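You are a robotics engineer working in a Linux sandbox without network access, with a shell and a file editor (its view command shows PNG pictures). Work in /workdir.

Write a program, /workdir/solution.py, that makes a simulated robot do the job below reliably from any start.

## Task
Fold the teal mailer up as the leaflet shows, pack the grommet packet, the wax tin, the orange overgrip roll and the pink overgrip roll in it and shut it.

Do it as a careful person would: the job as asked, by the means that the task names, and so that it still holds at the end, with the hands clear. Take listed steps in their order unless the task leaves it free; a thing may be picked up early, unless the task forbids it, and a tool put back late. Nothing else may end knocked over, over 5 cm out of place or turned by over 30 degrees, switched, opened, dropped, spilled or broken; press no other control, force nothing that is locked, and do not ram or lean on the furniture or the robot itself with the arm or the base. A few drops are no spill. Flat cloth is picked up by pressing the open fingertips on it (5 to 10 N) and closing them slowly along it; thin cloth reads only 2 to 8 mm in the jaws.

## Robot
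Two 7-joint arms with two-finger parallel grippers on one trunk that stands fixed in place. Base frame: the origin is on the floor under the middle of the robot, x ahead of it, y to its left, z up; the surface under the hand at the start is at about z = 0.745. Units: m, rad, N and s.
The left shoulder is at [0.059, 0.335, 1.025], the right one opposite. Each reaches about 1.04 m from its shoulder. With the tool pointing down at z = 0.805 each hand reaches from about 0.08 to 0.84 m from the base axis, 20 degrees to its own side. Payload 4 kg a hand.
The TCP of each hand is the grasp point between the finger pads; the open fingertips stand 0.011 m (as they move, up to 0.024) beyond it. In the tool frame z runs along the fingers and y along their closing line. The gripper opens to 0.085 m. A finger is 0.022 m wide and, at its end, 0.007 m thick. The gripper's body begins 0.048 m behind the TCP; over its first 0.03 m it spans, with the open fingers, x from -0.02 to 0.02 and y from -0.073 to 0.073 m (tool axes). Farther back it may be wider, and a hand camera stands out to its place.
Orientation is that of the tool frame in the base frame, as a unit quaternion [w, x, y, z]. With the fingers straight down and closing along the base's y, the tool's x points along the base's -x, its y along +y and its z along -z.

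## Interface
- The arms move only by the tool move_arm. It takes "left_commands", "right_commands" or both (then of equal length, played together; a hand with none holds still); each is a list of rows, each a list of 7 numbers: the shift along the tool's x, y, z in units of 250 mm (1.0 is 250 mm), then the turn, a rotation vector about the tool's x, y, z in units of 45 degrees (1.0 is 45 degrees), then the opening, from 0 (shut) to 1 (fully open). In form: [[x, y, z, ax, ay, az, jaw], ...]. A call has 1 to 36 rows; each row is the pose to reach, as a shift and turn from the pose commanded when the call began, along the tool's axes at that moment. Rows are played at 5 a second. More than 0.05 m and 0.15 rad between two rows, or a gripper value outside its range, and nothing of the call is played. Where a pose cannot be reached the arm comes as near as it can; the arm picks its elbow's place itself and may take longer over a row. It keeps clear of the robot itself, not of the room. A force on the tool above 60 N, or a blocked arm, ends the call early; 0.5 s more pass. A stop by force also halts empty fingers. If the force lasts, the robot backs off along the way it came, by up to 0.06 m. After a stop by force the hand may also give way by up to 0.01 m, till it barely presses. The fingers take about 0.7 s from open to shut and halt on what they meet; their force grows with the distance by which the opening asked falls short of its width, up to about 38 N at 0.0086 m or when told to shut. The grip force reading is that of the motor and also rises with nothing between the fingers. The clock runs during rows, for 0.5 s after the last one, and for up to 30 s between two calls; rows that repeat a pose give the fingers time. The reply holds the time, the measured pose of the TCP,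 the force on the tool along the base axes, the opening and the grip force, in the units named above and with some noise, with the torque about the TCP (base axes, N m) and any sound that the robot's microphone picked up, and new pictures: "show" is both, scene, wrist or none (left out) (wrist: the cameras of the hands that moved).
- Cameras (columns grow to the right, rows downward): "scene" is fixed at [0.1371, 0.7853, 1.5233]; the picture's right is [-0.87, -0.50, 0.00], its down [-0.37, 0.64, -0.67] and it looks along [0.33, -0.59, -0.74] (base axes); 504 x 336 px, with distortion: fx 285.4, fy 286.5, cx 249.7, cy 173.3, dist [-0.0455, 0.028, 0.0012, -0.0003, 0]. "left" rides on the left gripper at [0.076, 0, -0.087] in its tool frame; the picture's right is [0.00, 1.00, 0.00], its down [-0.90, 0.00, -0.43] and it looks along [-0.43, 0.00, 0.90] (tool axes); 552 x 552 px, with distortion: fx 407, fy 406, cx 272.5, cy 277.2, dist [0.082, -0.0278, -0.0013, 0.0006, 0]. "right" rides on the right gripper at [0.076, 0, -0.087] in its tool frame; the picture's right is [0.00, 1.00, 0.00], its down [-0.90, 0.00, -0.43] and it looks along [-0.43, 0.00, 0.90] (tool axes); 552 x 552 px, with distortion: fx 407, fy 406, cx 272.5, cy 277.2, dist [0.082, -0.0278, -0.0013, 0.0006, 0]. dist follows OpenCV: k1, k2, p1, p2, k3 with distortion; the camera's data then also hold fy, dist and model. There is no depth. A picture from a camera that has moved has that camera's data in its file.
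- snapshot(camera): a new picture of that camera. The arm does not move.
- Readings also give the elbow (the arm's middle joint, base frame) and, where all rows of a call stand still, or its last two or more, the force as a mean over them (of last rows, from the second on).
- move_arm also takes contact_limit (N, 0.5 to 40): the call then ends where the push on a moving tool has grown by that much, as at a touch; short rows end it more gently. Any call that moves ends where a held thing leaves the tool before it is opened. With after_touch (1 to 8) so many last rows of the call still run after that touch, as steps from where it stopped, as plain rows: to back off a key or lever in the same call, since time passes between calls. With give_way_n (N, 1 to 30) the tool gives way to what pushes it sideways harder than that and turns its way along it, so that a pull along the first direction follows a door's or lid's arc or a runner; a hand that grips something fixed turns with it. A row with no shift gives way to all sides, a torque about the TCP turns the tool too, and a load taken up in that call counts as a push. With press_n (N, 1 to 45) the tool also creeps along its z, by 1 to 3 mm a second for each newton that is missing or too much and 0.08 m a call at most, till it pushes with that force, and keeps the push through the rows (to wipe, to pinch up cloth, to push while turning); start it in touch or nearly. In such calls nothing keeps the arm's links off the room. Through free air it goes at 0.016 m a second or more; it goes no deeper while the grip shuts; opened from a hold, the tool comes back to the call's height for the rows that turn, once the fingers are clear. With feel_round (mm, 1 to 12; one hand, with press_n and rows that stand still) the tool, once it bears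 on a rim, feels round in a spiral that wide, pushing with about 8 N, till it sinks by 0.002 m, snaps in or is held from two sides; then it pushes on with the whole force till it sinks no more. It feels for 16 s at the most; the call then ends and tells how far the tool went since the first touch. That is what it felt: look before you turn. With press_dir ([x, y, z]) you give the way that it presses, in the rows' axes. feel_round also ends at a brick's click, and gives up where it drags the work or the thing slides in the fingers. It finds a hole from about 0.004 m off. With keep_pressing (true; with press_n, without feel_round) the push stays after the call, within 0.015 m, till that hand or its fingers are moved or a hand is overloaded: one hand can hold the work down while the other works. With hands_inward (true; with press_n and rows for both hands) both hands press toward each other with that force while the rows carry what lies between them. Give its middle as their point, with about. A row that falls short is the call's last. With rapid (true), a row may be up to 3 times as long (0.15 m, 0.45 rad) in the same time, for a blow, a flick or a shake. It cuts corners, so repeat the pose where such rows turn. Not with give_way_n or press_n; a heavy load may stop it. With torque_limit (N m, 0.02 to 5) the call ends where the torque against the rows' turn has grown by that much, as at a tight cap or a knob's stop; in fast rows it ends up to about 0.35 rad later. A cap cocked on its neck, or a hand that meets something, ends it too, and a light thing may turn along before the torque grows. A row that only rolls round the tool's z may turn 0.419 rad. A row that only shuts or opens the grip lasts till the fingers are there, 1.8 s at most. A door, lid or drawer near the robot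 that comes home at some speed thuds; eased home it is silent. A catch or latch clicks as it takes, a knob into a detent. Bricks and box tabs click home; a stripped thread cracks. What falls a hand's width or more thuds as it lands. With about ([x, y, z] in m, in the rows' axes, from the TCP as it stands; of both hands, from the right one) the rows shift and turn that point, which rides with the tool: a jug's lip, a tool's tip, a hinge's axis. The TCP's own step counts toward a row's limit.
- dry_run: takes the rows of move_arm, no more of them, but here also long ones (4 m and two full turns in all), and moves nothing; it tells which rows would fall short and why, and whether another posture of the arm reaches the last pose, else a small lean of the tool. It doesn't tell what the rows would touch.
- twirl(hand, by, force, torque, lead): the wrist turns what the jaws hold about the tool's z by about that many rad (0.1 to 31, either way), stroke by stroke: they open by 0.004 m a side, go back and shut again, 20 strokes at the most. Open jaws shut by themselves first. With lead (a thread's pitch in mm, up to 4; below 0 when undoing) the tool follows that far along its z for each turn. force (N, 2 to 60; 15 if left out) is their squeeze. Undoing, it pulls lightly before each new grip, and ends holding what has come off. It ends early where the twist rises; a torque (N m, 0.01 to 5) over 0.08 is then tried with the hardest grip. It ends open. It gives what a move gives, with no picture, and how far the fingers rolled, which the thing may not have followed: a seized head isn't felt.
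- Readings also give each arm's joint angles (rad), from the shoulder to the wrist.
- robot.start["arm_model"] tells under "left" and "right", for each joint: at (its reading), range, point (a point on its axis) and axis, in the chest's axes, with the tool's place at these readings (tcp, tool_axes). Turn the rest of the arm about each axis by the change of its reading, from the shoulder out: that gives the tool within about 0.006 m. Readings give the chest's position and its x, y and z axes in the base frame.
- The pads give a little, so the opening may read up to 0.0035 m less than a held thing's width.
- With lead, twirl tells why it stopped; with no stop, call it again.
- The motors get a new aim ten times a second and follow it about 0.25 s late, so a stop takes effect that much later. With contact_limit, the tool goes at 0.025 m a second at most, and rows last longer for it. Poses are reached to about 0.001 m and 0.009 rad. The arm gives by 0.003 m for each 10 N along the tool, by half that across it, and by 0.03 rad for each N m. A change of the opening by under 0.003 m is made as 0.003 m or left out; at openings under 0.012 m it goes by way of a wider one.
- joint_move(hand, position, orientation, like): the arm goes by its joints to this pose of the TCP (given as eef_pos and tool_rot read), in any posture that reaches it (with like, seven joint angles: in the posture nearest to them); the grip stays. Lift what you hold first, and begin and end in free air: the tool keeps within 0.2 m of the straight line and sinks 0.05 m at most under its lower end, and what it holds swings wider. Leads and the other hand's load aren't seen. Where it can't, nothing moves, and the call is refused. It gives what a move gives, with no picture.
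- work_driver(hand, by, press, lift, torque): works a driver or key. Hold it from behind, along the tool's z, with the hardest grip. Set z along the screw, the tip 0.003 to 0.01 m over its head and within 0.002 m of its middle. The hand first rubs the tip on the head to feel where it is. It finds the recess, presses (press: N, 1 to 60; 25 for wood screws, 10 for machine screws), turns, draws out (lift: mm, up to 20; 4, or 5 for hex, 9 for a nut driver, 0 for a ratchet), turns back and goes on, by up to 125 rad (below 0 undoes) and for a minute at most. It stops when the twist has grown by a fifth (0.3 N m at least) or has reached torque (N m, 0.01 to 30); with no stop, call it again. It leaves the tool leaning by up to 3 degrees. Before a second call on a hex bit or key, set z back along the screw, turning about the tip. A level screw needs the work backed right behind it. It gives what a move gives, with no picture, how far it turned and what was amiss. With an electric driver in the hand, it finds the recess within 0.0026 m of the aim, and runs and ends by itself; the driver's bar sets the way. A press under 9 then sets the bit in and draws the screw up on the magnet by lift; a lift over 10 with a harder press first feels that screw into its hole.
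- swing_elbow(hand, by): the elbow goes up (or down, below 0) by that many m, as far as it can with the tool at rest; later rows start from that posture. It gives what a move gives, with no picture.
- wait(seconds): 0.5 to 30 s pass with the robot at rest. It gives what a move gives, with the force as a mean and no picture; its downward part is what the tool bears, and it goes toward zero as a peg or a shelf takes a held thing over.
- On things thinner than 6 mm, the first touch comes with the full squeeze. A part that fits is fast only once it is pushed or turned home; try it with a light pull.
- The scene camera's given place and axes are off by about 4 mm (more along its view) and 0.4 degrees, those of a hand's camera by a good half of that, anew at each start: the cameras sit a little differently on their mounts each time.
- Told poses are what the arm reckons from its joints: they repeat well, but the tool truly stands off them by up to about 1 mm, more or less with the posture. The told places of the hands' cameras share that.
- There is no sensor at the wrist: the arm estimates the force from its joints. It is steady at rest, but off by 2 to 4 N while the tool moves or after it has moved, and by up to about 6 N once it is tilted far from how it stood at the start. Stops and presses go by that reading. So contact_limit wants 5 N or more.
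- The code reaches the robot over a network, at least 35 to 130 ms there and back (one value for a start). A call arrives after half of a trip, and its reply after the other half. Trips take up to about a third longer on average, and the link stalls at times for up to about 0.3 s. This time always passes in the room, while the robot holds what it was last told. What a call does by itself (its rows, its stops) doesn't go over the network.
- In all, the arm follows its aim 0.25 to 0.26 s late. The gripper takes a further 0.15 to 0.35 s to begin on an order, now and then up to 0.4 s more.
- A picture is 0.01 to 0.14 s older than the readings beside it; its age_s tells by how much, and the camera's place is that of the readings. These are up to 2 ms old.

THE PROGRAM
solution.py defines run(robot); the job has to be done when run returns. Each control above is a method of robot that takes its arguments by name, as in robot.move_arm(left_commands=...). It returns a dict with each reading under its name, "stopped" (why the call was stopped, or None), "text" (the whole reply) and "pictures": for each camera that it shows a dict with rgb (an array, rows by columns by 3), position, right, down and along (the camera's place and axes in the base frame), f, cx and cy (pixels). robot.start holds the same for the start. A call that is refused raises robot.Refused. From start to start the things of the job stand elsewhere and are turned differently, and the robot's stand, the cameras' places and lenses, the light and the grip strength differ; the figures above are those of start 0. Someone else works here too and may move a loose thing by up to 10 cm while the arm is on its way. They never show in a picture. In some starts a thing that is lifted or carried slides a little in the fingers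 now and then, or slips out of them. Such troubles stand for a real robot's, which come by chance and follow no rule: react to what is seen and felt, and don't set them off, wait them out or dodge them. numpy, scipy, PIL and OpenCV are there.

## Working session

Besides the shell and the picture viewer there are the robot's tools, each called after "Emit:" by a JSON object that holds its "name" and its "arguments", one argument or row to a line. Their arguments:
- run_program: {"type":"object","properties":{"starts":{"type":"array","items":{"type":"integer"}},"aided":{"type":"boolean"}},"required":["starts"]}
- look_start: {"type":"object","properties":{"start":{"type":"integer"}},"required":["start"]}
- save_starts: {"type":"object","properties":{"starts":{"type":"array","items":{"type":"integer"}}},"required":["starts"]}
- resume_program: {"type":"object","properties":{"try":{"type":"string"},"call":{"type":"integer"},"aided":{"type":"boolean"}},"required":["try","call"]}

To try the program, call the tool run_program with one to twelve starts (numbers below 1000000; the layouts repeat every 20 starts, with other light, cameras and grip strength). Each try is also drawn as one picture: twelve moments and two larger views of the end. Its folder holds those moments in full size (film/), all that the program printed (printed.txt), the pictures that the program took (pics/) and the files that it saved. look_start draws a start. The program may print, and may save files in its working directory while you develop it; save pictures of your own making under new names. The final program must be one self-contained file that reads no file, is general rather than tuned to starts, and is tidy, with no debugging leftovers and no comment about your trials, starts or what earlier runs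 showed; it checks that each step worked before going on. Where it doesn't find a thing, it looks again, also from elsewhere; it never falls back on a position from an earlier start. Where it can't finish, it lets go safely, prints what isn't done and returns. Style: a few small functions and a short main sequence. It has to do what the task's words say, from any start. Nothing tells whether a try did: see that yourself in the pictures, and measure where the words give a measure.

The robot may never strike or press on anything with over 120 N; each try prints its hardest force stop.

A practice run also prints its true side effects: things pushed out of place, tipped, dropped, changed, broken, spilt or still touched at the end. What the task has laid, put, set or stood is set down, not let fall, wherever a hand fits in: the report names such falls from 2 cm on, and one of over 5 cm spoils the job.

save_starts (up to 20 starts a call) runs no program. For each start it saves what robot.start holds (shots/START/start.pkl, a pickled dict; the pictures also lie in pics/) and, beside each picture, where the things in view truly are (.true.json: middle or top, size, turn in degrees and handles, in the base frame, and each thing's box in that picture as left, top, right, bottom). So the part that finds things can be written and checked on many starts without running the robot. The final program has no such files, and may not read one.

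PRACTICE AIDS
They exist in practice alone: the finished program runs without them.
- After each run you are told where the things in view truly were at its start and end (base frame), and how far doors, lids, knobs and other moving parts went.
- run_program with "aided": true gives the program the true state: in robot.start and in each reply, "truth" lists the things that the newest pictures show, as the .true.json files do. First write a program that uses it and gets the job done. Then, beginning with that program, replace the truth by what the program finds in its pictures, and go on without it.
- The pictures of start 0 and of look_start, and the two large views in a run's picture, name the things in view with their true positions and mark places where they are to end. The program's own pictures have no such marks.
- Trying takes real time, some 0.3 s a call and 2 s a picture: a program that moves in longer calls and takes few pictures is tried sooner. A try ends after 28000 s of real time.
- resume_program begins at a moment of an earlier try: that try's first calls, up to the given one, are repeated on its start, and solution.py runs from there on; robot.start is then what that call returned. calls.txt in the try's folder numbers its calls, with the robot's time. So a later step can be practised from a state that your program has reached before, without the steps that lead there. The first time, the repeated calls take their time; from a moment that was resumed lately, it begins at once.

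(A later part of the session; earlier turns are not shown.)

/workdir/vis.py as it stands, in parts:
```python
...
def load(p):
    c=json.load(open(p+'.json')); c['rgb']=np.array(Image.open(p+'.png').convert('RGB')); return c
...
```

Emit:
{"name": "run_program", "arguments": {
  "starts": [0,2,5,7,8,14,17,18],
  "aided": true
}}

```text
start 0: the program ran to its end; ended at 16 s after 14 calls; force stops 0; side effects: none; picture: runs/043_start0/film.png
truly, at the start (base frame, m): teal mailer middle [0.356, 0.292, 0.746], turned -71.0 degrees; grommet packet middle [0.403, -0.127, 0.765], turned -50.0 degrees; teal mailer inside top [0.36, 0.293, 0.748], turned -71.0 degrees; wax tin middle [0.453, -0.195, 0.764], turned -54.0 degrees; orange overgrip roll middle [0.322, -0.187, 0.767], turned -54.0 degrees; pink overgrip roll middle [0.372, -0.254, 0.767], turned -34.0 degrees; order board middle [0.389, -0.19, 0.749], turned -54.0 degrees; teal mailer right outer wall middle [0.4, 0.164, 0.746], turned to 0.0 degrees (shut 90.0, open 0.0); teal mailer right wall top middle [0.411, 0.131, 0.746], turned to 0.0 degrees (shut 90.0, open 0.0); teal mailer right back ear middle [0.49, 0.2, 0.746], turned to 0.0 degrees (shut 90.0, open 0.0); teal mailer right inner wall middle [0.422, 0.098, 0.746], turned to 0.0 degrees (shut 90.0, open 0.0); teal mailer right front ear middle [0.307, 0.137, 0.746], turned to -0.0 degrees (shut 90.0, open 0.0); teal mailer back wall middle [0.449, 0.323, 0.746], turned to -0.0 degrees (shut 90.0, open 0.0); teal mailer right lid wing middle [0.579, 0.246, 0.746], turned to 0.0 degrees (shut 90.0, open 0.0); teal mailer front wall middle [0.264, 0.26, 0.746], turned to 0.0 degrees (shut 90.0, open 0.0); teal mailer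 lid middle [0.54, 0.355, 0.746], turned to 0.0 degrees (shut 90.0, open 0.0)
truly, at the end (base frame, m): teal mailer middle [0.356, 0.292, 0.746], turned -71.0 degrees; grommet packet middle [0.403, -0.127, 0.765], turned -50.0 degrees; teal mailer inside top [0.36, 0.293, 0.748], turned -71.0 degrees; wax tin middle [0.453, -0.195, 0.764], turned -54.0 degrees; orange overgrip roll middle [0.322, -0.187, 0.767], turned -54.0 degrees; pink overgrip roll middle [0.372, -0.254, 0.767], turned -34.0 degrees; order board middle [0.389, -0.19, 0.749], turned -54.0 degrees; teal mailer left outer wall middle [0.312, 0.419, 0.746], turned to 0.0 degrees (shut 90.0, open 0.0); teal mailer front wall middle [0.264, 0.26, 0.746], turned to 0.0 degrees (shut 90.0, open 0.0); red scrap tray middle [0.491, -0.425, 0.759], turned -90.0 degrees; teal mailer left wall top middle [0.301, 0.452, 0.746], turned to 0.0 degrees (shut 90.0, open 0.0); teal mailer back wall middle [0.449, 0.323, 0.746], turned to -0.0 degrees (shut 90.0, open 0.0); teal mailer left front ear middle [0.223, 0.383, 0.746], turned to -0.0 degrees (shut 90.0, open 0.0); teal mailer left back ear middle [0.406, 0.446, 0.746], turned to 0.0 degrees (shut 90.0, open 0.0); teal mailer left inner wall middle [0.29, 0.485, 0.746], turned to 0.0 degrees (shut 90.0, open 0.0); teal mailer right inner wall middle [0.422, 0.098, 0.746], turned to 0.0 degrees (shut 90.0, open 0.0)
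truly, parts that move: teal mailer right outer wall turns from 90 (shut) to 0 (open) degrees: 0 at the start, 0 to 0 on the way, 0 at the end; teal mailer right wall top turns from 90 (shut) to 0 (open) degrees: 0 at the start, 0 to 0 on the way, 0 at the end; teal mailer right back ear turns from 90 (shut) to 0 (open) degrees: 0 at the start, 0 to 0 on the way, 0 at the end; teal mailer right inner wall turns from 90 (shut) to 0 (open) degrees: 0 at the start, 0 to 0 on the way, 0 at the end; teal mailer right front ear turns from 90 (shut) to 0 (open) degrees: -0 at the start, -0 to -0 on the way, -0 at the end; teal mailer back wall turns from 90 (shut) to 0 (open) degrees: -0 at the start, -0 to -0 on the way, -0 at the end; teal mailer right lid wing turns from 90 (shut) to 0 (open) degrees: 0 at the start, 0 to 0 on the way, 0 at the end; teal mailer front wall turns from 90 (shut) to 0 (open) degrees: 0 at the start, 0 to 0 on the way, 0 at the end
0 4.7 [[-0.176, 0.154, -0.592, 1.302, 0.115, 1.642, 2.749], [-0.216, 0.035, -0.726, 1.478, 0.056, 1.574, 2.637]]
1 8.2 [[-0.663, 0.248, -0.204, 1.74, -0.492, 1.319, 2.236], [-0.171, 0.141, -0.805, 1.965, -0.489, 0.625, 2.82]]
2 12.3 [[-1.831, 0.494, -1.85, 1.96, 0.115, 1.08, 3.06], [0.56, 0.417, -0.195, 1.34, -0.218, 1.051, 0.942]]
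3 15.8 [[-1.756, 0.803, -2.065, 2.046, 0.398, 1.161, 2.669], [0.08, 0.342, -0.407, 1.81, 0.157, 1.023, 2.597]]

start 2: the program ran to its end; ended at 16 s after 14 calls; force stops 0; side effects: none; picture: runs/043_start2/film.png
truly, at the start (base frame, m): teal mailer middle [0.363, 0.178, 0.746], turned -99.0 degrees; grommet packet middle [0.522, -0.2, 0.765], turned -177.0 degrees; teal mailer inside top [0.367, 0.177, 0.748], turned -99.0 degrees; wax tin middle [0.438, -0.198, 0.764], turned 179.0 degrees; orange overgrip roll middle [0.524, -0.1, 0.767], turned 179.0 degrees; pink overgrip roll middle [0.44, -0.098, 0.767], turned -161.0 degrees; teal mailer left back ear middle [0.478, 0.291, 0.746], turned to 0.0 degrees (shut 90.0, open 0.0); teal mailer back wall middle [0.46, 0.163, 0.746], turned to -0.0 degrees (shut 90.0, open 0.0); teal mailer left lid wing middle [0.574, 0.262, 0.746], turned to 0.0 degrees (shut 90.0, open 0.0); teal mailer lid middle [0.556, 0.148, 0.746], turned to 0.0 degrees (shut 90.0, open 0.0); teal mailer left outer wall middle [0.384, 0.311, 0.746], turned to 0.0 degrees (shut 90.0, open 0.0); teal mailer left wall top middle [0.389, 0.345, 0.746], turned to 0.0 degrees (shut 90.0, open 0.0); order board middle [0.481, -0.151, 0.749], turned 179.0 degrees; teal mailer left inner wall middle [0.394, 0.379, 0.746], turned to 0.0 degrees (shut 90.0, open 0.0); teal mailer tuck flap middle [0.647, 0.134, 0.746], turned to -0.0 degrees (shut 90.0, open 0.0); teal mailer right lid wing middle [0.54, 0.034, 0.746], turned to 0.0 degrees (shut 90.0, open 0.0)
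truly, at the end (base frame, m): teal mailer middle [0.363, 0.178, 0.746], turned -99.0 degrees; grommet packet middle [0.522, -0.2, 0.765], turned -177.0 degrees; teal mailer inside top [0.367, 0.177, 0.748], turned -99.0 degrees; wax tin middle [0.438, -0.198, 0.764], turned 179.0 degrees; orange overgrip roll middle [0.524, -0.1, 0.767], turned 179.0 degrees; pink overgrip roll middle [0.44, -0.098, 0.767], turned -161.0 degrees; order board middle [0.481, -0.151, 0.749], turned 179.0 degrees; teal mailer right inner wall middle [0.333, -0.024, 0.746], turned to 0.0 degrees (shut 90.0, open 0.0); teal mailer right wall top middle [0.338, 0.01, 0.746], turned to 0.0 degrees (shut 90.0, open 0.0); teal mailer right back ear middle [0.439, 0.035, 0.746], turned to 0.0 degrees (shut 90.0, open 0.0); teal mailer left front ear middle [0.287, 0.32, 0.746], turned to -0.0 degrees (shut 90.0, open 0.0); teal mailer left wall top middle [0.389, 0.345, 0.746], turned to 0.0 degrees (shut 90.0, open 0.0); teal mailer left outer wall middle [0.384, 0.311, 0.746], turned to 0.0 degrees (shut 90.0, open 0.0); teal mailer left inner wall middle [0.394, 0.379, 0.746], turned to 0.0 degrees (shut 90.0, open 0.0); teal mailer right outer wall middle [0.343, 0.044, 0.746], turned to 0.0 degrees (shut 90.0, open 0.0); teal mailer right lid wing middle [0.54, 0.034, 0.746], turned to 0.0 degrees (shut 90.0, open 0.0)
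truly, parts that move: teal mailer left back ear turns from 90 (shut) to 0 (open) degrees: 0 at the start, 0 to 0 on the way, 0 at the end; teal mailer back wall turns from 90 (shut) to 0 (open) degrees: -0 at the start, -0 to -0 on the way, -0 at the end; teal mailer left lid wing turns from 90 (shut) to 0 (open) degrees: 0 at the start, 0 to 0 on the way, 0 at the end; teal mailer lid turns from 90 (shut) to 0 (open) degrees: 0 at the start, 0 to 0 on the way, 0 at the end; teal mailer left outer wall turns from 90 (shut) to 0 (open) degrees: 0 at the start, 0 to 0 on the way, 0 at the end; teal mailer left wall top turns from 90 (shut) to 0 (open) degrees: 0 at the start, 0 to 0 on the way, 0 at the end; teal mailer left inner wall turns from 90 (shut) to 0 (open) degrees: 0 at the start, 0 to 0 on the way, 0 at the end; teal mailer tuck flap turns from 90 (shut) to 0 (open) degrees: -0 at the start, -0 to -0 on the way, -0 at the end
0 4.6 [[-0.361, 0.19, -0.852, 1.297, 0.176, 1.651, 2.688], [-0.747, 0.166, -1.435, 1.468, 0.208, 1.593, 2.468]]
1 8.0 [[-0.864, 0.272, -0.464, 1.735, -0.429, 1.285, 2.164], [-0.538, 0.344, -1.379, 1.957, 0.051, 0.557, 2.321]]
2 12.0 [[-1.824, 0.497, -1.845, 1.96, 0.115, 1.08, 3.063], [0.319, 0.473, -0.604, 1.332, 0.038, 1.031, 0.756]]
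3 15.5 [[-1.752, 0.803, -2.061, 2.044, 0.396, 1.161, 2.674], [-0.264, 0.463, -0.925, 1.803, 0.419, 1.084, 2.328]]

start 5: the program ran to its end; ended at 16 s after 14 calls; force stops 0; side effects: none; picture: runs/043_start5/film.png
truly, at the start (base frame, m): teal mailer middle [0.362, 0.158, 0.746], turned -78.0 degrees; grommet packet middle [0.454, -0.179, 0.765], turned -18.0 degrees; teal mailer inside top [0.366, 0.159, 0.748], turned -78.0 degrees; wax tin middle [0.531, -0.21, 0.764], turned -22.0 degrees; orange overgrip roll middle [0.416, -0.271, 0.767], turned -22.0 degrees; pink overgrip roll middle [0.494, -0.303, 0.767], turned -2.0 degrees; teal mailer right lid wing middle [0.578, 0.086, 0.746], turned to 0.0 degrees (shut 90.0, open 0.0); teal mailer right back ear middle [0.483, 0.051, 0.746], turned to 0.0 degrees (shut 90.0, open 0.0); teal mailer lid middle [0.552, 0.199, 0.746], turned to 0.0 degrees (shut 90.0, open 0.0); teal mailer back wall middle [0.458, 0.179, 0.746], turned to -0.0 degrees (shut 90.0, open 0.0); teal mailer tuck flap middle [0.643, 0.218, 0.746], turned to -0.0 degrees (shut 90.0, open 0.0); teal mailer right outer wall middle [0.39, 0.026, 0.746], turned to 0.0 degrees (shut 90.0, open 0.0); teal mailer right wall top middle [0.397, -0.008, 0.746], turned to 0.0 degrees (shut 90.0, open 0.0); teal mailer left lid wing middle [0.529, 0.312, 0.746], turned to 0.0 degrees (shut 90.0, open 0.0); teal mailer right inner wall middle [0.404, -0.041, 0.746], turned to 0.0 degrees (shut 90.0, open 0.0); order board middle [0.474, -0.239, 0.749], turned -22.0 degrees
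truly, at the end (base frame, m): teal mailer middle [0.362, 0.158, 0.746], turned -78.0 degrees; grommet packet middle [0.454, -0.179, 0.765], turned -18.0 degrees; teal mailer inside top [0.366, 0.159, 0.748], turned -78.0 degrees; wax tin middle [0.531, -0.21, 0.764], turned -22.0 degrees; orange overgrip roll middle [0.416, -0.271, 0.767], turned -22.0 degrees; pink overgrip roll middle [0.494, -0.303, 0.767], turned -2.0 degrees; order board middle [0.474, -0.239, 0.749], turned -22.0 degrees; teal mailer right inner wall middle [0.404, -0.041, 0.746], turned to 0.0 degrees (shut 90.0, open 0.0); teal mailer right wall top middle [0.397, -0.008, 0.746], turned to 0.0 degrees (shut 90.0, open 0.0); teal mailer right outer wall middle [0.39, 0.026, 0.746], turned to 0.0 degrees (shut 90.0, open 0.0); teal mailer left wall top middle [0.326, 0.325, 0.746], turned to 0.0 degrees (shut 90.0, open 0.0); teal mailer left inner wall middle [0.319, 0.358, 0.746], turned to 0.0 degrees (shut 90.0, open 0.0); teal mailer left outer wall middle [0.334, 0.29, 0.746], turned to 0.0 degrees (shut 90.0, open 0.0); teal mailer right front ear middle [0.294, 0.011, 0.746], turned to -0.0 degrees (shut 90.0, open 0.0); teal mailer right back ear middle [0.483, 0.051, 0.746], turned to 0.0 degrees (shut 90.0, open 0.0); teal mailer left back ear middle [0.429, 0.305, 0.746], turned to 0.0 degrees (shut 90.0, open 0.0)
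truly, parts that move: teal mailer right lid wing turns from 90 (shut) to 0 (open) degrees: 0 at the start, 0 to 0 on the way, 0 at the end; teal mailer right back ear turns from 90 (shut) to 0 (open) degrees: 0 at the start, 0 to 0 on the way, 0 at the end; teal mailer lid turns from 90 (shut) to 0 (open) degrees: 0 at the start, 0 to 0 on the way, 0 at the end; teal mailer back wall turns from 90 (shut) to 0 (open) degrees: -0 at the start, -0 to -0 on the way, -0 at the end; teal mailer tuck flap turns from 90 (shut) to 0 (open) degrees: -0 at the start, -0 to -0 on the way, -0 at the end; teal mailer right outer wall turns from 90 (shut) to 0 (open) degrees: 0 at the start, 0 to 0 on the way, 0 at the end; teal mailer right wall top turns from 90 (shut) to 0 (open) degrees: 0 at the start, 0 to 0 on the way, 0 at the end; teal mailer left lid wing turns from 90 (shut) to 0 (open) degrees: 0 at the start, 0 to 0 on the way, 0 at the end
0 4.5 [[-0.148, 0.157, -0.562, 1.297, 0.112, 1.649, 2.745], [-0.752, 0.265, -1.583, 1.466, 0.316, 1.625, 2.342]]
1 8.0 [[-0.639, 0.243, -0.176, 1.744, -0.496, 1.319, 2.241], [-0.564, 0.431, -1.489, 1.958, 0.265, 0.569, 2.122]]
2 12.1 [[-1.827, 0.497, -1.843, 1.96, 0.112, 1.08, 3.065], [0.264, 0.499, -0.71, 1.326, 0.113, 1.037, 0.707]]
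3 15.6 [[-1.758, 0.803, -2.065, 2.046, 0.396, 1.161, 2.674], [-0.339, 0.524, -1.063, 1.799, 0.506, 1.124, 2.244]]

start 7: the program crashed; ended at 8 s after 6 calls; force stops 0; side effects: none; picture: runs/043_start7/film.png
truly, at the start (base frame, m): teal mailer middle [0.459, 0.258, 0.746], turned -84.0 degrees; grommet packet middle [0.373, -0.117, 0.765], turned 87.0 degrees; teal mailer inside top [0.463, 0.258, 0.748], turned -84.0 degrees; wax tin middle [0.384, -0.034, 0.764], turned 83.0 degrees; orange overgrip roll middle [0.472, -0.13, 0.767], turned 83.0 degrees; pink overgrip roll middle [0.483, -0.046, 0.767], turned 103.0 degrees; teal mailer left outer wall middle [0.446, 0.392, 0.746], turned to 0.0 degrees (shut 90.0, open 0.0); teal mailer left back ear middle [0.543, 0.396, 0.746], turned to 0.0 degrees (shut 90.0, open 0.0); teal mailer left wall top middle [0.443, 0.427, 0.746], turned to 0.0 degrees (shut 90.0, open 0.0); teal mailer back wall middle [0.557, 0.267, 0.746], turned to -0.0 degrees (shut 90.0, open 0.0); teal mailer left inner wall middle [0.439, 0.461, 0.746], turned to 0.0 degrees (shut 90.0, open 0.0); teal mailer left front ear middle [0.35, 0.377, 0.746], turned to -0.0 degrees (shut 90.0, open 0.0); teal mailer left lid wing middle [0.643, 0.392, 0.746], turned to 0.0 degrees (shut 90.0, open 0.0); teal mailer front wall middle [0.362, 0.248, 0.746], turned to 0.0 degrees (shut 90.0, open 0.0); teal mailer lid middle [0.653, 0.277, 0.746], turned to 0.0 degrees (shut 90.0, open 0.0); order board middle [0.426, -0.082, 0.749], turned 83.0 degrees
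truly, at the end (base frame, m): teal mailer middle [0.459, 0.258, 0.746], turned -84.0 degrees; grommet packet middle [0.373, -0.117, 0.765], turned 87.0 degrees; teal mailer inside top [0.463, 0.258, 0.748], turned -84.0 degrees; wax tin middle [0.384, -0.034, 0.764], turned 83.0 degrees; orange overgrip roll middle [0.472, -0.13, 0.767], turned 83.0 degrees; pink overgrip roll middle [0.483, -0.046, 0.767], turned 103.0 degrees; order board middle [0.426, -0.082, 0.749], turned 83.0 degrees; teal mailer left outer wall middle [0.446, 0.392, 0.746], turned to 0.0 degrees (shut 90.0, open 0.0); teal mailer front wall middle [0.362, 0.248, 0.746], turned to 0.0 degrees (shut 90.0, open 0.0); teal mailer left front ear middle [0.35, 0.377, 0.746], turned to -0.0 degrees (shut 90.0, open 0.0); teal mailer left wall top middle [0.443, 0.427, 0.746], turned to 0.0 degrees (shut 90.0, open 0.0); teal mailer back wall middle [0.557, 0.267, 0.746], turned to -0.0 degrees (shut 90.0, open 0.0); teal mailer right inner wall middle [0.479, 0.054, 0.746], turned to 0.0 degrees (shut 90.0, open 0.0); teal mailer left back ear middle [0.543, 0.396, 0.746], turned to 0.0 degrees (shut 90.0, open 0.0); teal mailer left inner wall middle [0.439, 0.461, 0.746], turned to 0.0 degrees (shut 90.0, open 0.0); teal mailer right front ear middle [0.376, 0.119, 0.746], turned to -0.0 degrees (shut 90.0, open 0.0)
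truly, parts that move: teal mailer left outer wall turns from 90 (shut) to 0 (open) degrees: 0 at the start, 0 to 0 on the way, 0 at the end; teal mailer left back ear turns from 90 (shut) to 0 (open) degrees: 0 at the start, 0 to 0 on the way, 0 at the end; teal mailer left wall top turns from 90 (shut) to 0 (open) degrees: 0 at the start, 0 to 0 on the way, 0 at the end; teal mailer back wall turns from 90 (shut) to 0 (open) degrees: -0 at the start, -0 to -0 on the way, -0 at the end; teal mailer left inner wall turns from 90 (shut) to 0 (open) degrees: 0 at the start, 0 to 0 on the way, 0 at the end; teal mailer left front ear turns from 90 (shut) to 0 (open) degrees: -0 at the start, -0 to -0 on the way, -0 at the end; teal mailer left lid wing turns from 90 (shut) to 0 (open) degrees: 0 at the start, 0 to 0 on the way, 0 at the end; teal mailer front wall turns from 90 (shut) to 0 (open) degrees: 0 at the start, 0 to 0 on the way, 0 at the end
0 5.2 [[1.37, 0.457, 1.761, 1.342, -0.489, 1.791, -2.876], [-0.017, 0.026, -0.518, 1.478, 0.045, 1.578, 2.646]]
Traceback (most recent call last):
  File "solution.py", line 278, in run
    rig.together({LEFT:[a,a,a],RIGHT:[b,b,b]},step=40,turn=8)
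    ~~~~~~~~~~~~^^^^^^^^^^^^^^^^^^^^^^^^^^^^^^^^^^^^^^^^^^^^^
  File "solution.py", line 236, in together
    self.play({hand: poses[first:first + 36] for hand, poses in rows.items()}, **options)
    ~~~~~~~~~^^^^^^^^^^^^^^^^^^^^^^^^^^^^^^^^^^^^^^^^^^^^^^^^^^^^^^^^^^^^^^^^^^^^^^^^^^^^
  File "solution.py", line 254, in play
    raise Setback(self.reply["stopped"] or "a pose was out of reach")
<run_path>.Setback: a pose was out of reach

start 8: the program ran to its end; ended at 15 s after 14 calls; force stops 0; side effects: none; picture: runs/043_start8/film.png
truly, at the start (base frame, m): teal mailer middle [0.361, 0.313, 0.746], turned -85.0 degrees; grommet packet middle [0.426, -0.178, 0.765], turned -134.0 degrees; teal mailer inside top [0.365, 0.313, 0.748], turned -85.0 degrees; wax tin middle [0.363, -0.234, 0.764], turned -138.0 degrees; orange overgrip roll middle [0.359, -0.104, 0.767], turned -138.0 degrees; pink overgrip roll middle [0.296, -0.16, 0.767], turned -118.0 degrees; order board middle [0.362, -0.17, 0.749], turned -138.0 degrees; teal mailer back wall middle [0.459, 0.321, 0.746], turned to -0.0 degrees (shut 90.0, open 0.0); red scrap tray middle [0.491, -0.425, 0.759], turned -90.0 degrees; teal mailer right back ear middle [0.468, 0.191, 0.746], turned to 0.0 degrees (shut 90.0, open 0.0); teal mailer lid middle [0.555, 0.329, 0.746], turned to 0.0 degrees (shut 90.0, open 0.0); teal mailer right lid wing middle [0.566, 0.214, 0.746], turned to 0.0 degrees (shut 90.0, open 0.0); teal mailer right outer wall middle [0.372, 0.178, 0.746], turned to 0.0 degrees (shut 90.0, open 0.0); teal mailer right wall top middle [0.375, 0.143, 0.746], turned to 0.0 degrees (shut 90.0, open 0.0); teal mailer left back ear middle [0.446, 0.45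, 0.746], turned to 0.0 degrees (shut 90.0, open 0.0); teal mailer left lid wing middle [0.547, 0.444, 0.746], turned to 0.0 degrees (shut 90.0, open 0.0)
truly, at the end (base frame, m): teal mailer middle [0.361, 0.313, 0.746], turned -85.0 degrees; grommet packet middle [0.426, -0.178, 0.765], turned -134.0 degrees; teal mailer inside top [0.365, 0.313, 0.748], turned -85.0 degrees; wax tin middle [0.363, -0.234, 0.764], turned -138.0 degrees; orange overgrip roll middle [0.359, -0.104, 0.767], turned -138.0 degrees; pink overgrip roll middle [0.296, -0.16, 0.767], turned -118.0 degrees; order board middle [0.362, -0.17, 0.749], turned -138.0 degrees; teal mailer front wall middle [0.264, 0.304, 0.746], turned to 0.0 degrees (shut 90.0, open 0.0); teal mailer left outer wall middle [0.35, 0.447, 0.746], turned to 0.0 degrees (shut 90.0, open 0.0); red scrap tray middle [0.491, -0.425, 0.759], turned -90.0 degrees; teal mailer left front ear middle [0.254, 0.434, 0.746], turned to -0.0 degrees (shut 90.0, open 0.0); teal mailer back wall middle [0.459, 0.321, 0.746], turned to -0.0 degrees (shut 90.0, open 0.0); teal mailer left wall top middle [0.347, 0.482, 0.746], turned to 0.0 degrees (shut 90.0, open 0.0); teal mailer left back ear middle [0.446, 0.45, 0.746], turned to 0.0 degrees (shut 90.0, open 0.0); teal mailer right outer wall middle [0.372, 0.178, 0.746], turned to 0.0 degrees (shut 90.0, open 0.0); teal mailer left inner wall middle [0.344, 0.516, 0.746], turned to 0.0 degrees (shut 90.0, open 0.0)
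truly, parts that move: teal mailer back wall turns from 90 (shut) to 0 (open) degrees: -0 at the start, -0 to -0 on the way, -0 at the end; teal mailer right back ear turns from 90 (shut) to 0 (open) degrees: 0 at the start, 0 to 0 on the way, 0 at the end; teal mailer lid turns from 90 (shut) to 0 (open) degrees: 0 at the start, 0 to 0 on the way, 0 at the end; teal mailer right lid wing turns from 90 (shut) to 0 (open) degrees: 0 at the start, 0 to 0 on the way, 0 at the end; teal mailer right outer wall turns from 90 (shut) to 0 (open) degrees: 0 at the start, 0 to 0 on the way, 0 at the end; teal mailer right wall top turns from 90 (shut) to 0 (open) degrees: 0 at the start, 0 to 0 on the way, 0 at the end; teal mailer left back ear turns from 90 (shut) to 0 (open) degrees: 0 at the start, 0 to 0 on the way, 0 at the end; teal mailer left lid wing turns from 90 (shut) to 0 (open) degrees: 0 at the start, 0 to 0 on the way, 0 at the end
0 4.5 [[-0.555, 0.279, -1.196, 1.29, 0.302, 1.679, 2.564], [-0.497, 0.061, -1.04, 1.471, 0.089, 1.576, 2.602]]
1 8.1 [[-1.134, 0.353, -0.855, 1.721, -0.288, 1.237, 2.019], [-0.387, 0.206, -1.098, 1.957, -0.304, 0.586, 2.646]]
2 11.5 [[-1.826, 0.494, -1.845, 1.958, 0.113, 1.08, 3.058], [0.449, 0.436, -0.377, 1.339, -0.11, 1.033, 0.871]]
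3 15.0 [[-1.758, 0.803, -2.065, 2.047, 0.394, 1.157, 2.672], [-0.08, 0.38, -0.63, 1.806, 0.257, 1.038, 2.496]]

start 14: the program ran to its end; ended at 15 s after 14 calls; force stops 0; side effects: none; picture: runs/043_start14/film.png
truly, at the start (base frame, m): teal mailer middle [0.359, 0.202, 0.746], turned -91.0 degrees; grommet packet middle [0.38, -0.124, 0.765], turned -99.0 degrees; teal mailer inside top [0.363, 0.202, 0.748], turned -91.0 degrees; wax tin middle [0.361, -0.205, 0.764], turned -103.0 degrees; orange overgrip roll middle [0.282, -0.101, 0.767], turned -103.0 degrees; pink overgrip roll middle [0.263, -0.183, 0.767], turned -83.0 degrees; teal mailer lid middle [0.553, 0.197, 0.746], turned to 0.0 degrees (shut 90.0, open 0.0); teal mailer back wall middle [0.457, 0.199, 0.746], turned to -0.0 degrees (shut 90.0, open 0.0); teal mailer right lid wing middle [0.552, 0.081, 0.746], turned to 0.0 degrees (shut 90.0, open 0.0); teal mailer right back ear middle [0.452, 0.07, 0.746], turned to 0.0 degrees (shut 90.0, open 0.0); teal mailer tuck flap middle [0.646, 0.195, 0.746], turned to -0.0 degrees (shut 90.0, open 0.0); teal mailer left lid wing middle [0.558, 0.313, 0.746], turned to 0.0 degrees (shut 90.0, open 0.0); teal mailer left back ear middle [0.459, 0.329, 0.746], turned to 0.0 degrees (shut 90.0, open 0.0); order board middle [0.324, -0.154, 0.749], turned -103.0 degrees; teal mailer right outer wall middle [0.355, 0.067, 0.746], turned to 0.0 degrees (shut 90.0, open 0.0); teal mailer left outer wall middle [0.362, 0.337, 0.746], turned to 0.0 degrees (shut 90.0, open 0.0)
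truly, at the end (base frame, m): teal mailer middle [0.359, 0.202, 0.746], turned -91.0 degrees; grommet packet middle [0.38, -0.124, 0.765], turned -99.0 degrees; teal mailer inside top [0.363, 0.202, 0.748], turned -91.0 degrees; wax tin middle [0.361, -0.205, 0.764], turned -103.0 degrees; orange overgrip roll middle [0.282, -0.101, 0.767], turned -103.0 degrees; pink overgrip roll middle [0.263, -0.183, 0.767], turned -83.0 degrees; order board middle [0.324, -0.154, 0.749], turned -103.0 degrees; teal mailer right inner wall middle [0.354, -0.002, 0.746], turned to 0.0 degrees (shut 90.0, open 0.0); teal mailer right wall top middle [0.355, 0.032, 0.746], turned to 0.0 degrees (shut 90.0, open 0.0); teal mailer left outer wall middle [0.362, 0.337, 0.746], turned to 0.0 degrees (shut 90.0, open 0.0); teal mailer left wall top middle [0.363, 0.372, 0.746], turned to 0.0 degrees (shut 90.0, open 0.0); teal mailer left front ear middle [0.265, 0.334, 0.746], turned to -0.0 degrees (shut 90.0, open 0.0); teal mailer left inner wall middle [0.364, 0.406, 0.746], turned to 0.0 degrees (shut 90.0, open 0.0); teal mailer right back ear middle [0.452, 0.07, 0.746], turned to 0.0 degrees (shut 90.0, open 0.0); teal mailer right outer wall middle [0.355, 0.067, 0.746], turned to 0.0 degrees (shut 90.0, open 0.0); teal mailer left back ear middle [0.459, 0.329, 0.746], turned to 0.0 degrees (shut 90.0, open 0.0)
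truly, parts that move: teal mailer lid turns from 90 (shut) to 0 (open) degrees: 0 at the start, 0 to 0 on the way, 0 at the end; teal mailer back wall turns from 90 (shut) to 0 (open) degrees: -0 at the start, -0 to -0 on the way, -0 at the end; teal mailer right lid wing turns from 90 (shut) to 0 (open) degrees: 0 at the start, 0 to 0 on the way, 0 at the end; teal mailer right back ear turns from 90 (shut) to 0 (open) degrees: 0 at the start, 0 to 0 on the way, 0 at the end; teal mailer tuck flap turns from 90 (shut) to 0 (open) degrees: -0 at the start, -0 to -0 on the way, -0 at the end; teal mailer left lid wing turns from 90 (shut) to 0 (open) degrees: 0 at the start, 0 to 0 on the way, 0 at the end; teal mailer left back ear turns from 90 (shut) to 0 (open) degrees: 0 at the start, 0 to 0 on the way, 0 at the end; teal mailer right outer wall turns from 90 (shut) to 0 (open) degrees: 0 at the start, 0 to 0 on the way, 0 at the end
0 4.3 [[-0.375, 0.195, -0.871, 1.293, 0.18, 1.653, 2.684], [-0.197, 0.035, -0.705, 1.478, 0.054, 1.573, 2.641]]
1 7.8 [[-0.878, 0.276, -0.485, 1.73, -0.419, 1.286, 2.155], [-0.147, 0.136, -0.784, 1.967, -0.487, 0.621, 2.815]]
2 11.8 [[-1.827, 0.496, -1.843, 1.958, 0.112, 1.082, 3.061], [0.56, 0.419, -0.195, 1.34, -0.216, 1.049, 0.937]]
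3 15.2 [[-1.759, 0.803, -2.068, 2.047, 0.398, 1.159, 2.67], [0.075, 0.342, -0.408, 1.813, 0.155, 1.019, 2.595]]

start 17: the program ran to its end; ended at 17 s after 14 calls; force stops 0; side effects: none; picture: runs/043_start17/film.png
truly, at the start (base frame, m): teal mailer middle [0.366, 0.119, 0.746], turned -108.0 degrees; grommet packet middle [0.534, -0.302, 0.765], turned -154.0 degrees; teal mailer inside top [0.37, 0.118, 0.748], turned -108.0 degrees; wax tin middle [0.456, -0.333, 0.764], turned -158.0 degrees; orange overgrip roll middle [0.497, -0.209, 0.767], turned -158.0 degrees; pink overgrip roll middle [0.419, -0.24, 0.767], turned -138.0 degrees; teal mailer back wall middle [0.459, 0.088, 0.746], turned to -0.0 degrees (shut 90.0, open 0.0); teal mailer lid middle [0.551, 0.059, 0.746], turned to 0.0 degrees (shut 90.0, open 0.0); teal mailer left back ear middle [0.498, 0.212, 0.746], turned to 0.0 degrees (shut 90.0, open 0.0); teal mailer right back ear middle [0.418, -0.035, 0.746], turned to 0.0 degrees (shut 90.0, open 0.0); order board middle [0.477, -0.273, 0.749], turned -158.0 degrees; teal mailer left lid wing middle [0.588, 0.168, 0.746], turned to 0.0 degrees (shut 90.0, open 0.0); teal mailer right lid wing middle [0.517, -0.052, 0.746], turned to 0.0 degrees (shut 90.0, open 0.0); teal mailer left outer wall middle [0.408, 0.247, 0.746], turned to 0.0 degrees (shut 90.0, open 0.0); teal mailer right outer wall middle [0.324, -0.01, 0.746], turned to 0.0 degrees (shut 90.0, open 0.0); teal mailer front wall middle [0.273, 0.149, 0.746], turned to 0.0 degrees (shut 90.0, open 0.0)
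truly, at the end (base frame, m): teal mailer middle [0.366, 0.119, 0.746], turned -108.0 degrees; grommet packet middle [0.534, -0.302, 0.765], turned -154.0 degrees; teal mailer inside top [0.37, 0.118, 0.748], turned -108.0 degrees; wax tin middle [0.456, -0.333, 0.764], turned -158.0 degrees; orange overgrip roll middle [0.497, -0.209, 0.767], turned -158.0 degrees; pink overgrip roll middle [0.419, -0.24, 0.767], turned -138.0 degrees; order board middle [0.477, -0.273, 0.749], turned -158.0 degrees; teal mailer right back ear middle [0.418, -0.035, 0.746], turned to 0.0 degrees (shut 90.0, open 0.0); teal mailer right lid wing middle [0.517, -0.052, 0.746], turned to 0.0 degrees (shut 90.0, open 0.0); teal mailer right inner wall middle [0.303, -0.075, 0.746], turned to 0.0 degrees (shut 90.0, open 0.0); teal mailer right wall top middle [0.313, -0.043, 0.746], turned to 0.0 degrees (shut 90.0, open 0.0); teal mailer right outer wall middle [0.324, -0.01, 0.746], turned to 0.0 degrees (shut 90.0, open 0.0); teal mailer left front ear middle [0.314, 0.272, 0.746], turned to -0.0 degrees (shut 90.0, open 0.0); teal mailer left inner wall middle [0.429, 0.313, 0.746], turned to 0.0 degrees (shut 90.0, open 0.0); teal mailer left wall top middle [0.418, 0.28, 0.746], turned to 0.0 degrees (shut 90.0, open 0.0); teal mailer left outer wall middle [0.408, 0.247, 0.746], turned to 0.0 degrees (shut 90.0, open 0.0)
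truly, parts that move: teal mailer back wall turns from 90 (shut) to 0 (open) degrees: -0 at the start, -0 to -0 on the way, -0 at the end; teal mailer lid turns from 90 (shut) to 0 (open) degrees: 0 at the start, 0 to 0 on the way, 0 at the end; teal mailer left back ear turns from 90 (shut) to 0 (open) degrees: 0 at the start, 0 to 0 on the way, 0 at the end; teal mailer right back ear turns from 90 (shut) to 0 (open) degrees: 0 at the start, 0 to 0 on the way, 0 at the end; teal mailer left lid wing turns from 90 (shut) to 0 (open) degrees: 0 at the start, 0 to 0 on the way, 0 at the end; teal mailer right lid wing turns from 90 (shut) to 0 (open) degrees: 0 at the start, 0 to 0 on the way, 0 at the end; teal mailer left outer wall turns from 90 (shut) to 0 (open) degrees: 0 at the start, 0 to 0 on the way, 0 at the end; teal mailer right outer wall turns from 90 (shut) to 0 (open) degrees: 0 at the start, 0 to 0 on the way, 0 at the end
0 5.1 [[-0.051, 0.14, -0.429, 1.304, 0.082, 1.642, 2.777], [-0.737, 0.328, -1.656, 1.468, 0.38, 1.649, 2.264]]
1 8.7 [[-0.536, 0.243, -0.045, 1.738, -0.52, 1.344, 2.267], [-0.557, 0.468, -1.532, 1.955, 0.386, 0.592, 2.0]]
2 12.8 [[-1.827, 0.499, -1.848, 1.96, 0.117, 1.08, 3.058], [0.229, 0.517, -0.777, 1.325, 0.161, 1.042, 0.67]]
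3 16.3 [[-1.756, 0.803, -2.066, 2.047, 0.398, 1.157, 2.67], [-0.372, 0.567, -1.145, 1.798, 0.564, 1.154, 2.185]]

start 18: the program ran to its end; ended at 16 s after 14 calls; force stops 0; side effects: none; picture: runs/043_start18/film.png
truly, at the start (base frame, m): teal mailer middle [0.457, 0.237, 0.746], turned -79.0 degrees; grommet packet middle [0.624, -0.186, 0.765], turned -179.0 degrees; teal mailer inside top [0.46, 0.238, 0.748], turned -79.0 degrees; wax tin middle [0.54, -0.181, 0.764], turned 177.0 degrees; orange overgrip roll middle [0.63, -0.086, 0.767], turned 177.0 degrees; pink overgrip roll middle [0.546, -0.081, 0.767], turned -163.0 degrees; teal mailer back wall middle [0.553, 0.256, 0.746], turned to -0.0 degrees (shut 90.0, open 0.0); teal mailer left outer wall middle [0.43, 0.369, 0.746], turned to 0.0 degrees (shut 90.0, open 0.0); teal mailer front wall middle [0.361, 0.218, 0.746], turned to 0.0 degrees (shut 90.0, open 0.0); teal mailer left back ear middle [0.526, 0.383, 0.746], turned to 0.0 degrees (shut 90.0, open 0.0); order board middle [0.585, -0.136, 0.749], turned 177.0 degrees; teal mailer right outer wall middle [0.483, 0.105, 0.746], turned to 0.0 degrees (shut 90.0, open 0.0); teal mailer left wall top middle [0.423, 0.404, 0.746], turned to 0.0 degrees (shut 90.0, open 0.0); teal mailer right back ear middle [0.577, 0.129, 0.746], turned to 0.0 degrees (shut 90.0, open 0.0); teal mailer left front ear middle [0.336, 0.345, 0.746], turned to -0.0 degrees (shut 90.0, open 0.0); teal mailer lid middle [0.647, 0.275, 0.746], turned to 0.0 degrees (shut 90.0, open 0.0)
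truly, at the end (base frame, m): teal mailer middle [0.457, 0.237, 0.746], turned -79.0 degrees; grommet packet middle [0.624, -0.186, 0.765], turned -179.0 degrees; teal mailer inside top [0.46, 0.238, 0.748], turned -79.0 degrees; wax tin middle [0.54, -0.181, 0.764], turned 177.0 degrees; orange overgrip roll middle [0.63, -0.086, 0.767], turned 177.0 degrees; pink overgrip roll middle [0.546, -0.081, 0.767], turned -163.0 degrees; order board middle [0.585, -0.136, 0.749], turned 177.0 degrees; teal mailer left front ear middle [0.336, 0.345, 0.746], turned to -0.0 degrees (shut 90.0, open 0.0); teal mailer right inner wall middle [0.497, 0.037, 0.746], turned to 0.0 degrees (shut 90.0, open 0.0); teal mailer left outer wall middle [0.43, 0.369, 0.746], turned to 0.0 degrees (shut 90.0, open 0.0); teal mailer left wall top middle [0.423, 0.404, 0.746], turned to 0.0 degrees (shut 90.0, open 0.0); teal mailer left inner wall middle [0.417, 0.437, 0.746], turned to 0.0 degrees (shut 90.0, open 0.0); teal mailer front wall middle [0.361, 0.218, 0.746], turned to 0.0 degrees (shut 90.0, open 0.0); teal mailer right wall top middle [0.49, 0.07, 0.746], turned to 0.0 degrees (shut 90.0, open 0.0); teal mailer right front ear middle [0.387, 0.091, 0.746], turned to -0.0 degrees (shut 90.0, open 0.0); teal mailer right outer wall middle [0.483, 0.105, 0.746], turned to 0.0 degrees (shut 90.0, open 0.0)
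truly, parts that move: teal mailer back wall turns from 90 (shut) to 0 (open) degrees: -0 at the start, -0 to -0 on the way, -0 at the end; teal mailer left outer wall turns from 90 (shut) to 0 (open) degrees: 0 at the start, 0 to 0 on the way, 0 at the end; teal mailer front wall turns from 90 (shut) to 0 (open) degrees: 0 at the start, 0 to 0 on the way, 0 at the end; teal mailer left back ear turns from 90 (shut) to 0 (open) degrees: 0 at the start, 0 to 0 on the way, 0 at the end; teal mailer right outer wall turns from 90 (shut) to 0 (open) degrees: 0 at the start, 0 to 0 on the way, 0 at the end; teal mailer left wall top turns from 90 (shut) to 0 (open) degrees: 0 at the start, 0 to 0 on the way, 0 at the end; teal mailer right back ear turns from 90 (shut) to 0 (open) degrees: 0 at the start, 0 to 0 on the way, 0 at the end; teal mailer left front ear turns from 90 (shut) to 0 (open) degrees: -0 at the start, -0 to -0 on the way, -0 at the end
0 4.8 [[-0.506, 0.248, -1.094, 1.29, 0.257, 1.67, 2.604], [-0.733, 0.148, -1.395, 1.468, 0.187, 1.588, 2.498]]
1 8.4 [[-1.054, 0.321, -0.731, 1.726, -0.339, 1.251, 2.07], [-0.534, 0.326, -1.358, 1.962, 0.0, 0.55, 2.37]]
2 12.0 [[-1.822, 0.496, -1.84, 1.958, 0.113, 1.084, 3.061], [0.323, 0.469, -0.588, 1.335, 0.019, 1.028, 0.778]]
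3 15.5 [[-1.761, 0.806, -2.07, 2.047, 0.4, 1.159, 2.669], [-0.253, 0.454, -0.899, 1.805, 0.401, 1.075, 2.349]]
```

```bash
cd /workdir; ls runs | tail -8; cat runs/04[3-9]*/printed.txt | head -12
```

```text
043_start0
043_start14
043_start17
043_start18
043_start2
043_start5
043_start7
043_start8
0 4.7 [[-0.176, 0.154, -0.592, 1.302, 0.115, 1.642, 2.749], [-0.216, 0.035, -0.726, 1.478, 0.056, 1.574, 2.637]]
1 8.2 [[-0.663, 0.248, -0.204, 1.74, -0.492, 1.319, 2.236], [-0.171, 0.141, -0.805, 1.965, -0.489, 0.625, 2.82]]
2 12.3 [[-1.831, 0.494, -1.85, 1.96, 0.115, 1.08, 3.06], [0.56, 0.417, -0.195, 1.34, -0.218, 1.051, 0.942]]
3 15.8 [[-1.756, 0.803, -2.065, 2.046, 0.398, 1.161, 2.669], [0.08, 0.342, -0.407, 1.81, 0.157, 1.023, 2.597]]
0 4.3 [[-0.375, 0.195, -0.871, 1.293, 0.18, 1.653, 2.684], [-0.197, 0.035, -0.705, 1.478, 0.054, 1.573, 2.641]]
1 7.8 [[-0.878, 0.276, -0.485, 1.73, -0.419, 1.286, 2.155], [-0.147, 0.136, -0.784, 1.967, -0.487, 0.621, 2.815]]
2 11.8 [[-1.827, 0.496, -1.843, 1.958, 0.112, 1.082, 3.061], [0.56, 0.419, -0.195, 1.34, -0.216, 1.049, 0.937]]
3 15.2 [[-1.759, 0.803, -2.068, 2.047, 0.398, 1.159, 2.67], [0.075, 0.342, -0.408, 1.813, 0.155, 1.019, 2.595]]
0 5.1 [[-0.051, 0.14, -0.429, 1.304, 0.082, 1.642, 2.777], [-0.737, 0.328, -1.656, 1.468, 0.38, 1.649, 2.264]]
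1 8.7 [[-0.536, 0.243, -0.045, 1.738, -0.52, 1.344, 2.267], [-0.557, 0.468, -1.532, 1.955, 0.386, 0.592, 2.0]]
2 12.8 [[-1.827, 0.499, -1.848, 1.96, 0.117, 1.08, 3.058], [0.229, 0.517, -0.777, 1.325, 0.161, 1.042, 0.67]]
3 16.3 [[-1.756, 0.803, -2.066, 2.047, 0.398, 1.157, 2.67], [-0.372, 0.567, -1.145, 1.798, 0.564, 1.154, 2.185]]
```

```bash
cd /workdir
python3 - <<'E'
import pickle,numpy as np
for i in range(20):
    S=pickle.load(open(f'shots/{i}/start.pkl','rb'))
    print(i,*[' '.join('%.1f'%v for v in S[h+'_joint angles'])+' @'+' '.join('%.2f'%v for v in S[h+'_eef_pos'])+' |' for h in('left','right')], np.round(S['chest position'],3) if i<3 else '')
print(S['arm_model']['left']['range'])
from PIL import Image
V=pickle.load(open('runs/043_start14/views.pkl','rb'))
Image.fromarray(np.vstack([np.hstack([v[1]['rgb'] for v in V[k::2]]) for k in(0,1)])).resize((1472,736)).save('v/a.png')
E
```

```text
0 -0.1 0.2 -0.6 1.6 0.1 1.4 2.6 @0.42 0.19 1.07 | -0.0 0.5 -0.6 1.3 0.3 1.4 2.5 @0.52 -0.15 1.02 | [ 0.    -0.     1.025]
1 -0.2 0.4 -0.7 1.5 0.3 1.3 2.6 @0.50 0.22 1.01 | -0.1 0.5 -0.8 1.3 0.4 1.4 2.5 @0.52 -0.17 1.04 | [-0.     0.     1.025]
2 -0.2 0.4 -0.6 1.5 0.2 1.3 2.7 @0.49 0.23 1.01 | -0.5 0.6 -1.2 1.4 0.5 1.5 2.5 @0.49 -0.23 1.05 | [0.    0.    1.025]
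3 -0.1 0.5 -0.7 1.4 0.3 1.4 2.6 @0.51 0.18 1.04 | -0.5 0.6 -1.1 1.6 0.5 1.3 2.4 @0.49 -0.24 0.99 | 
4 -0.0 0.6 -0.7 1.3 0.4 1.3 2.5 @0.52 0.14 1.00 | -0.5 0.6 -1.0 1.4 0.5 1.4 2.6 @0.53 -0.29 1.02 | 
5 0.1 0.6 -0.5 1.3 0.3 1.3 2.5 @0.53 0.12 0.98 | -0.6 0.6 -1.3 1.5 0.6 1.5 2.5 @0.47 -0.27 1.06 | 
6 -0.1 0.5 -0.6 1.5 0.3 1.3 2.6 @0.50 0.21 1.01 | -0.6 0.6 -1.3 1.5 0.6 1.5 2.4 @0.48 -0.26 1.06 | 
7 0.7 0.5 1.2 1.6 -0.5 1.4 -2.6 @0.50 0.35 1.03 | 0.2 0.4 -0.5 1.4 0.2 1.5 2.5 @0.45 -0.11 1.08 | 
8 -0.6 0.4 -1.1 1.5 0.4 1.5 2.6 @0.47 0.28 1.07 | -0.3 0.5 -0.9 1.5 0.4 1.3 2.5 @0.50 -0.21 1.00 | 
9 -0.2 0.5 -0.8 1.4 0.3 1.4 2.6 @0.50 0.20 1.05 | -0.6 0.8 -1.2 1.4 0.7 1.5 2.6 @0.55 -0.32 1.00 | 
10 0.2 0.6 -0.5 1.2 0.3 1.4 2.5 @0.54 0.09 1.01 | 0.7 0.6 1.2 1.5 -0.5 1.4 -2.6 @0.52 -0.36 1.01 | 
11 -0.5 0.6 -1.2 1.4 0.6 1.5 2.4 @0.49 0.23 1.04 | -0.3 0.5 -1.0 1.5 0.5 1.4 2.5 @0.50 -0.21 1.02 | 
12 -0.3 0.4 -0.7 1.5 0.3 1.4 2.7 @0.49 0.24 1.04 | -0.0 0.5 -0.7 1.3 0.3 1.4 2.5 @0.52 -0.16 1.04 | 
13 -0.2 0.5 -0.7 1.5 0.3 1.3 2.6 @0.50 0.21 1.00 | -0.2 0.3 -0.8 1.5 0.2 1.4 2.5 @0.42 -0.18 1.07 | 
14 -0.2 0.5 -0.8 1.4 0.4 1.4 2.5 @0.51 0.18 1.03 | -0.0 0.3 -0.7 1.4 0.2 1.4 2.5 @0.44 -0.14 1.07 | 
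15 -0.6 0.5 -1.1 1.6 0.4 1.3 2.6 @0.47 0.28 1.02 | -0.2 0.5 -0.9 1.4 0.4 1.4 2.5 @0.51 -0.19 1.04 | 
16 -0.1 0.5 -0.6 1.3 0.3 1.4 2.6 @0.51 0.19 1.05 | -0.3 0.3 -0.8 1.5 0.2 1.4 2.6 @0.42 -0.19 1.08 | 
17 0.2 0.4 -0.5 1.4 0.2 1.3 2.4 @0.45 0.09 1.03 | -0.8 0.6 -1.5 1.5 0.6 1.5 2.4 @0.46 -0.29 1.06 | 
18 -0.5 0.4 -1.0 1.5 0.4 1.4 2.6 @0.48 0.26 1.06 | -0.4 0.5 -1.1 1.4 0.5 1.5 2.5 @0.49 -0.23 1.07 | 
19 -0.1 0.3 -0.4 1.4 0.1 1.4 2.8 @0.48 0.25 1.07 | -0.6 0.4 -1.3 1.6 0.3 1.5 2.4 @0.41 -0.21 1.09 | 
[[-3.05433, 3.05433], [-2.19911, 2.19911], [-3.05433, 3.05433], [0.03491, 2.53073], [-3.05433, 3.05433], [-2.04204, 2.04204], [-3.05433, 3.05433]]
```

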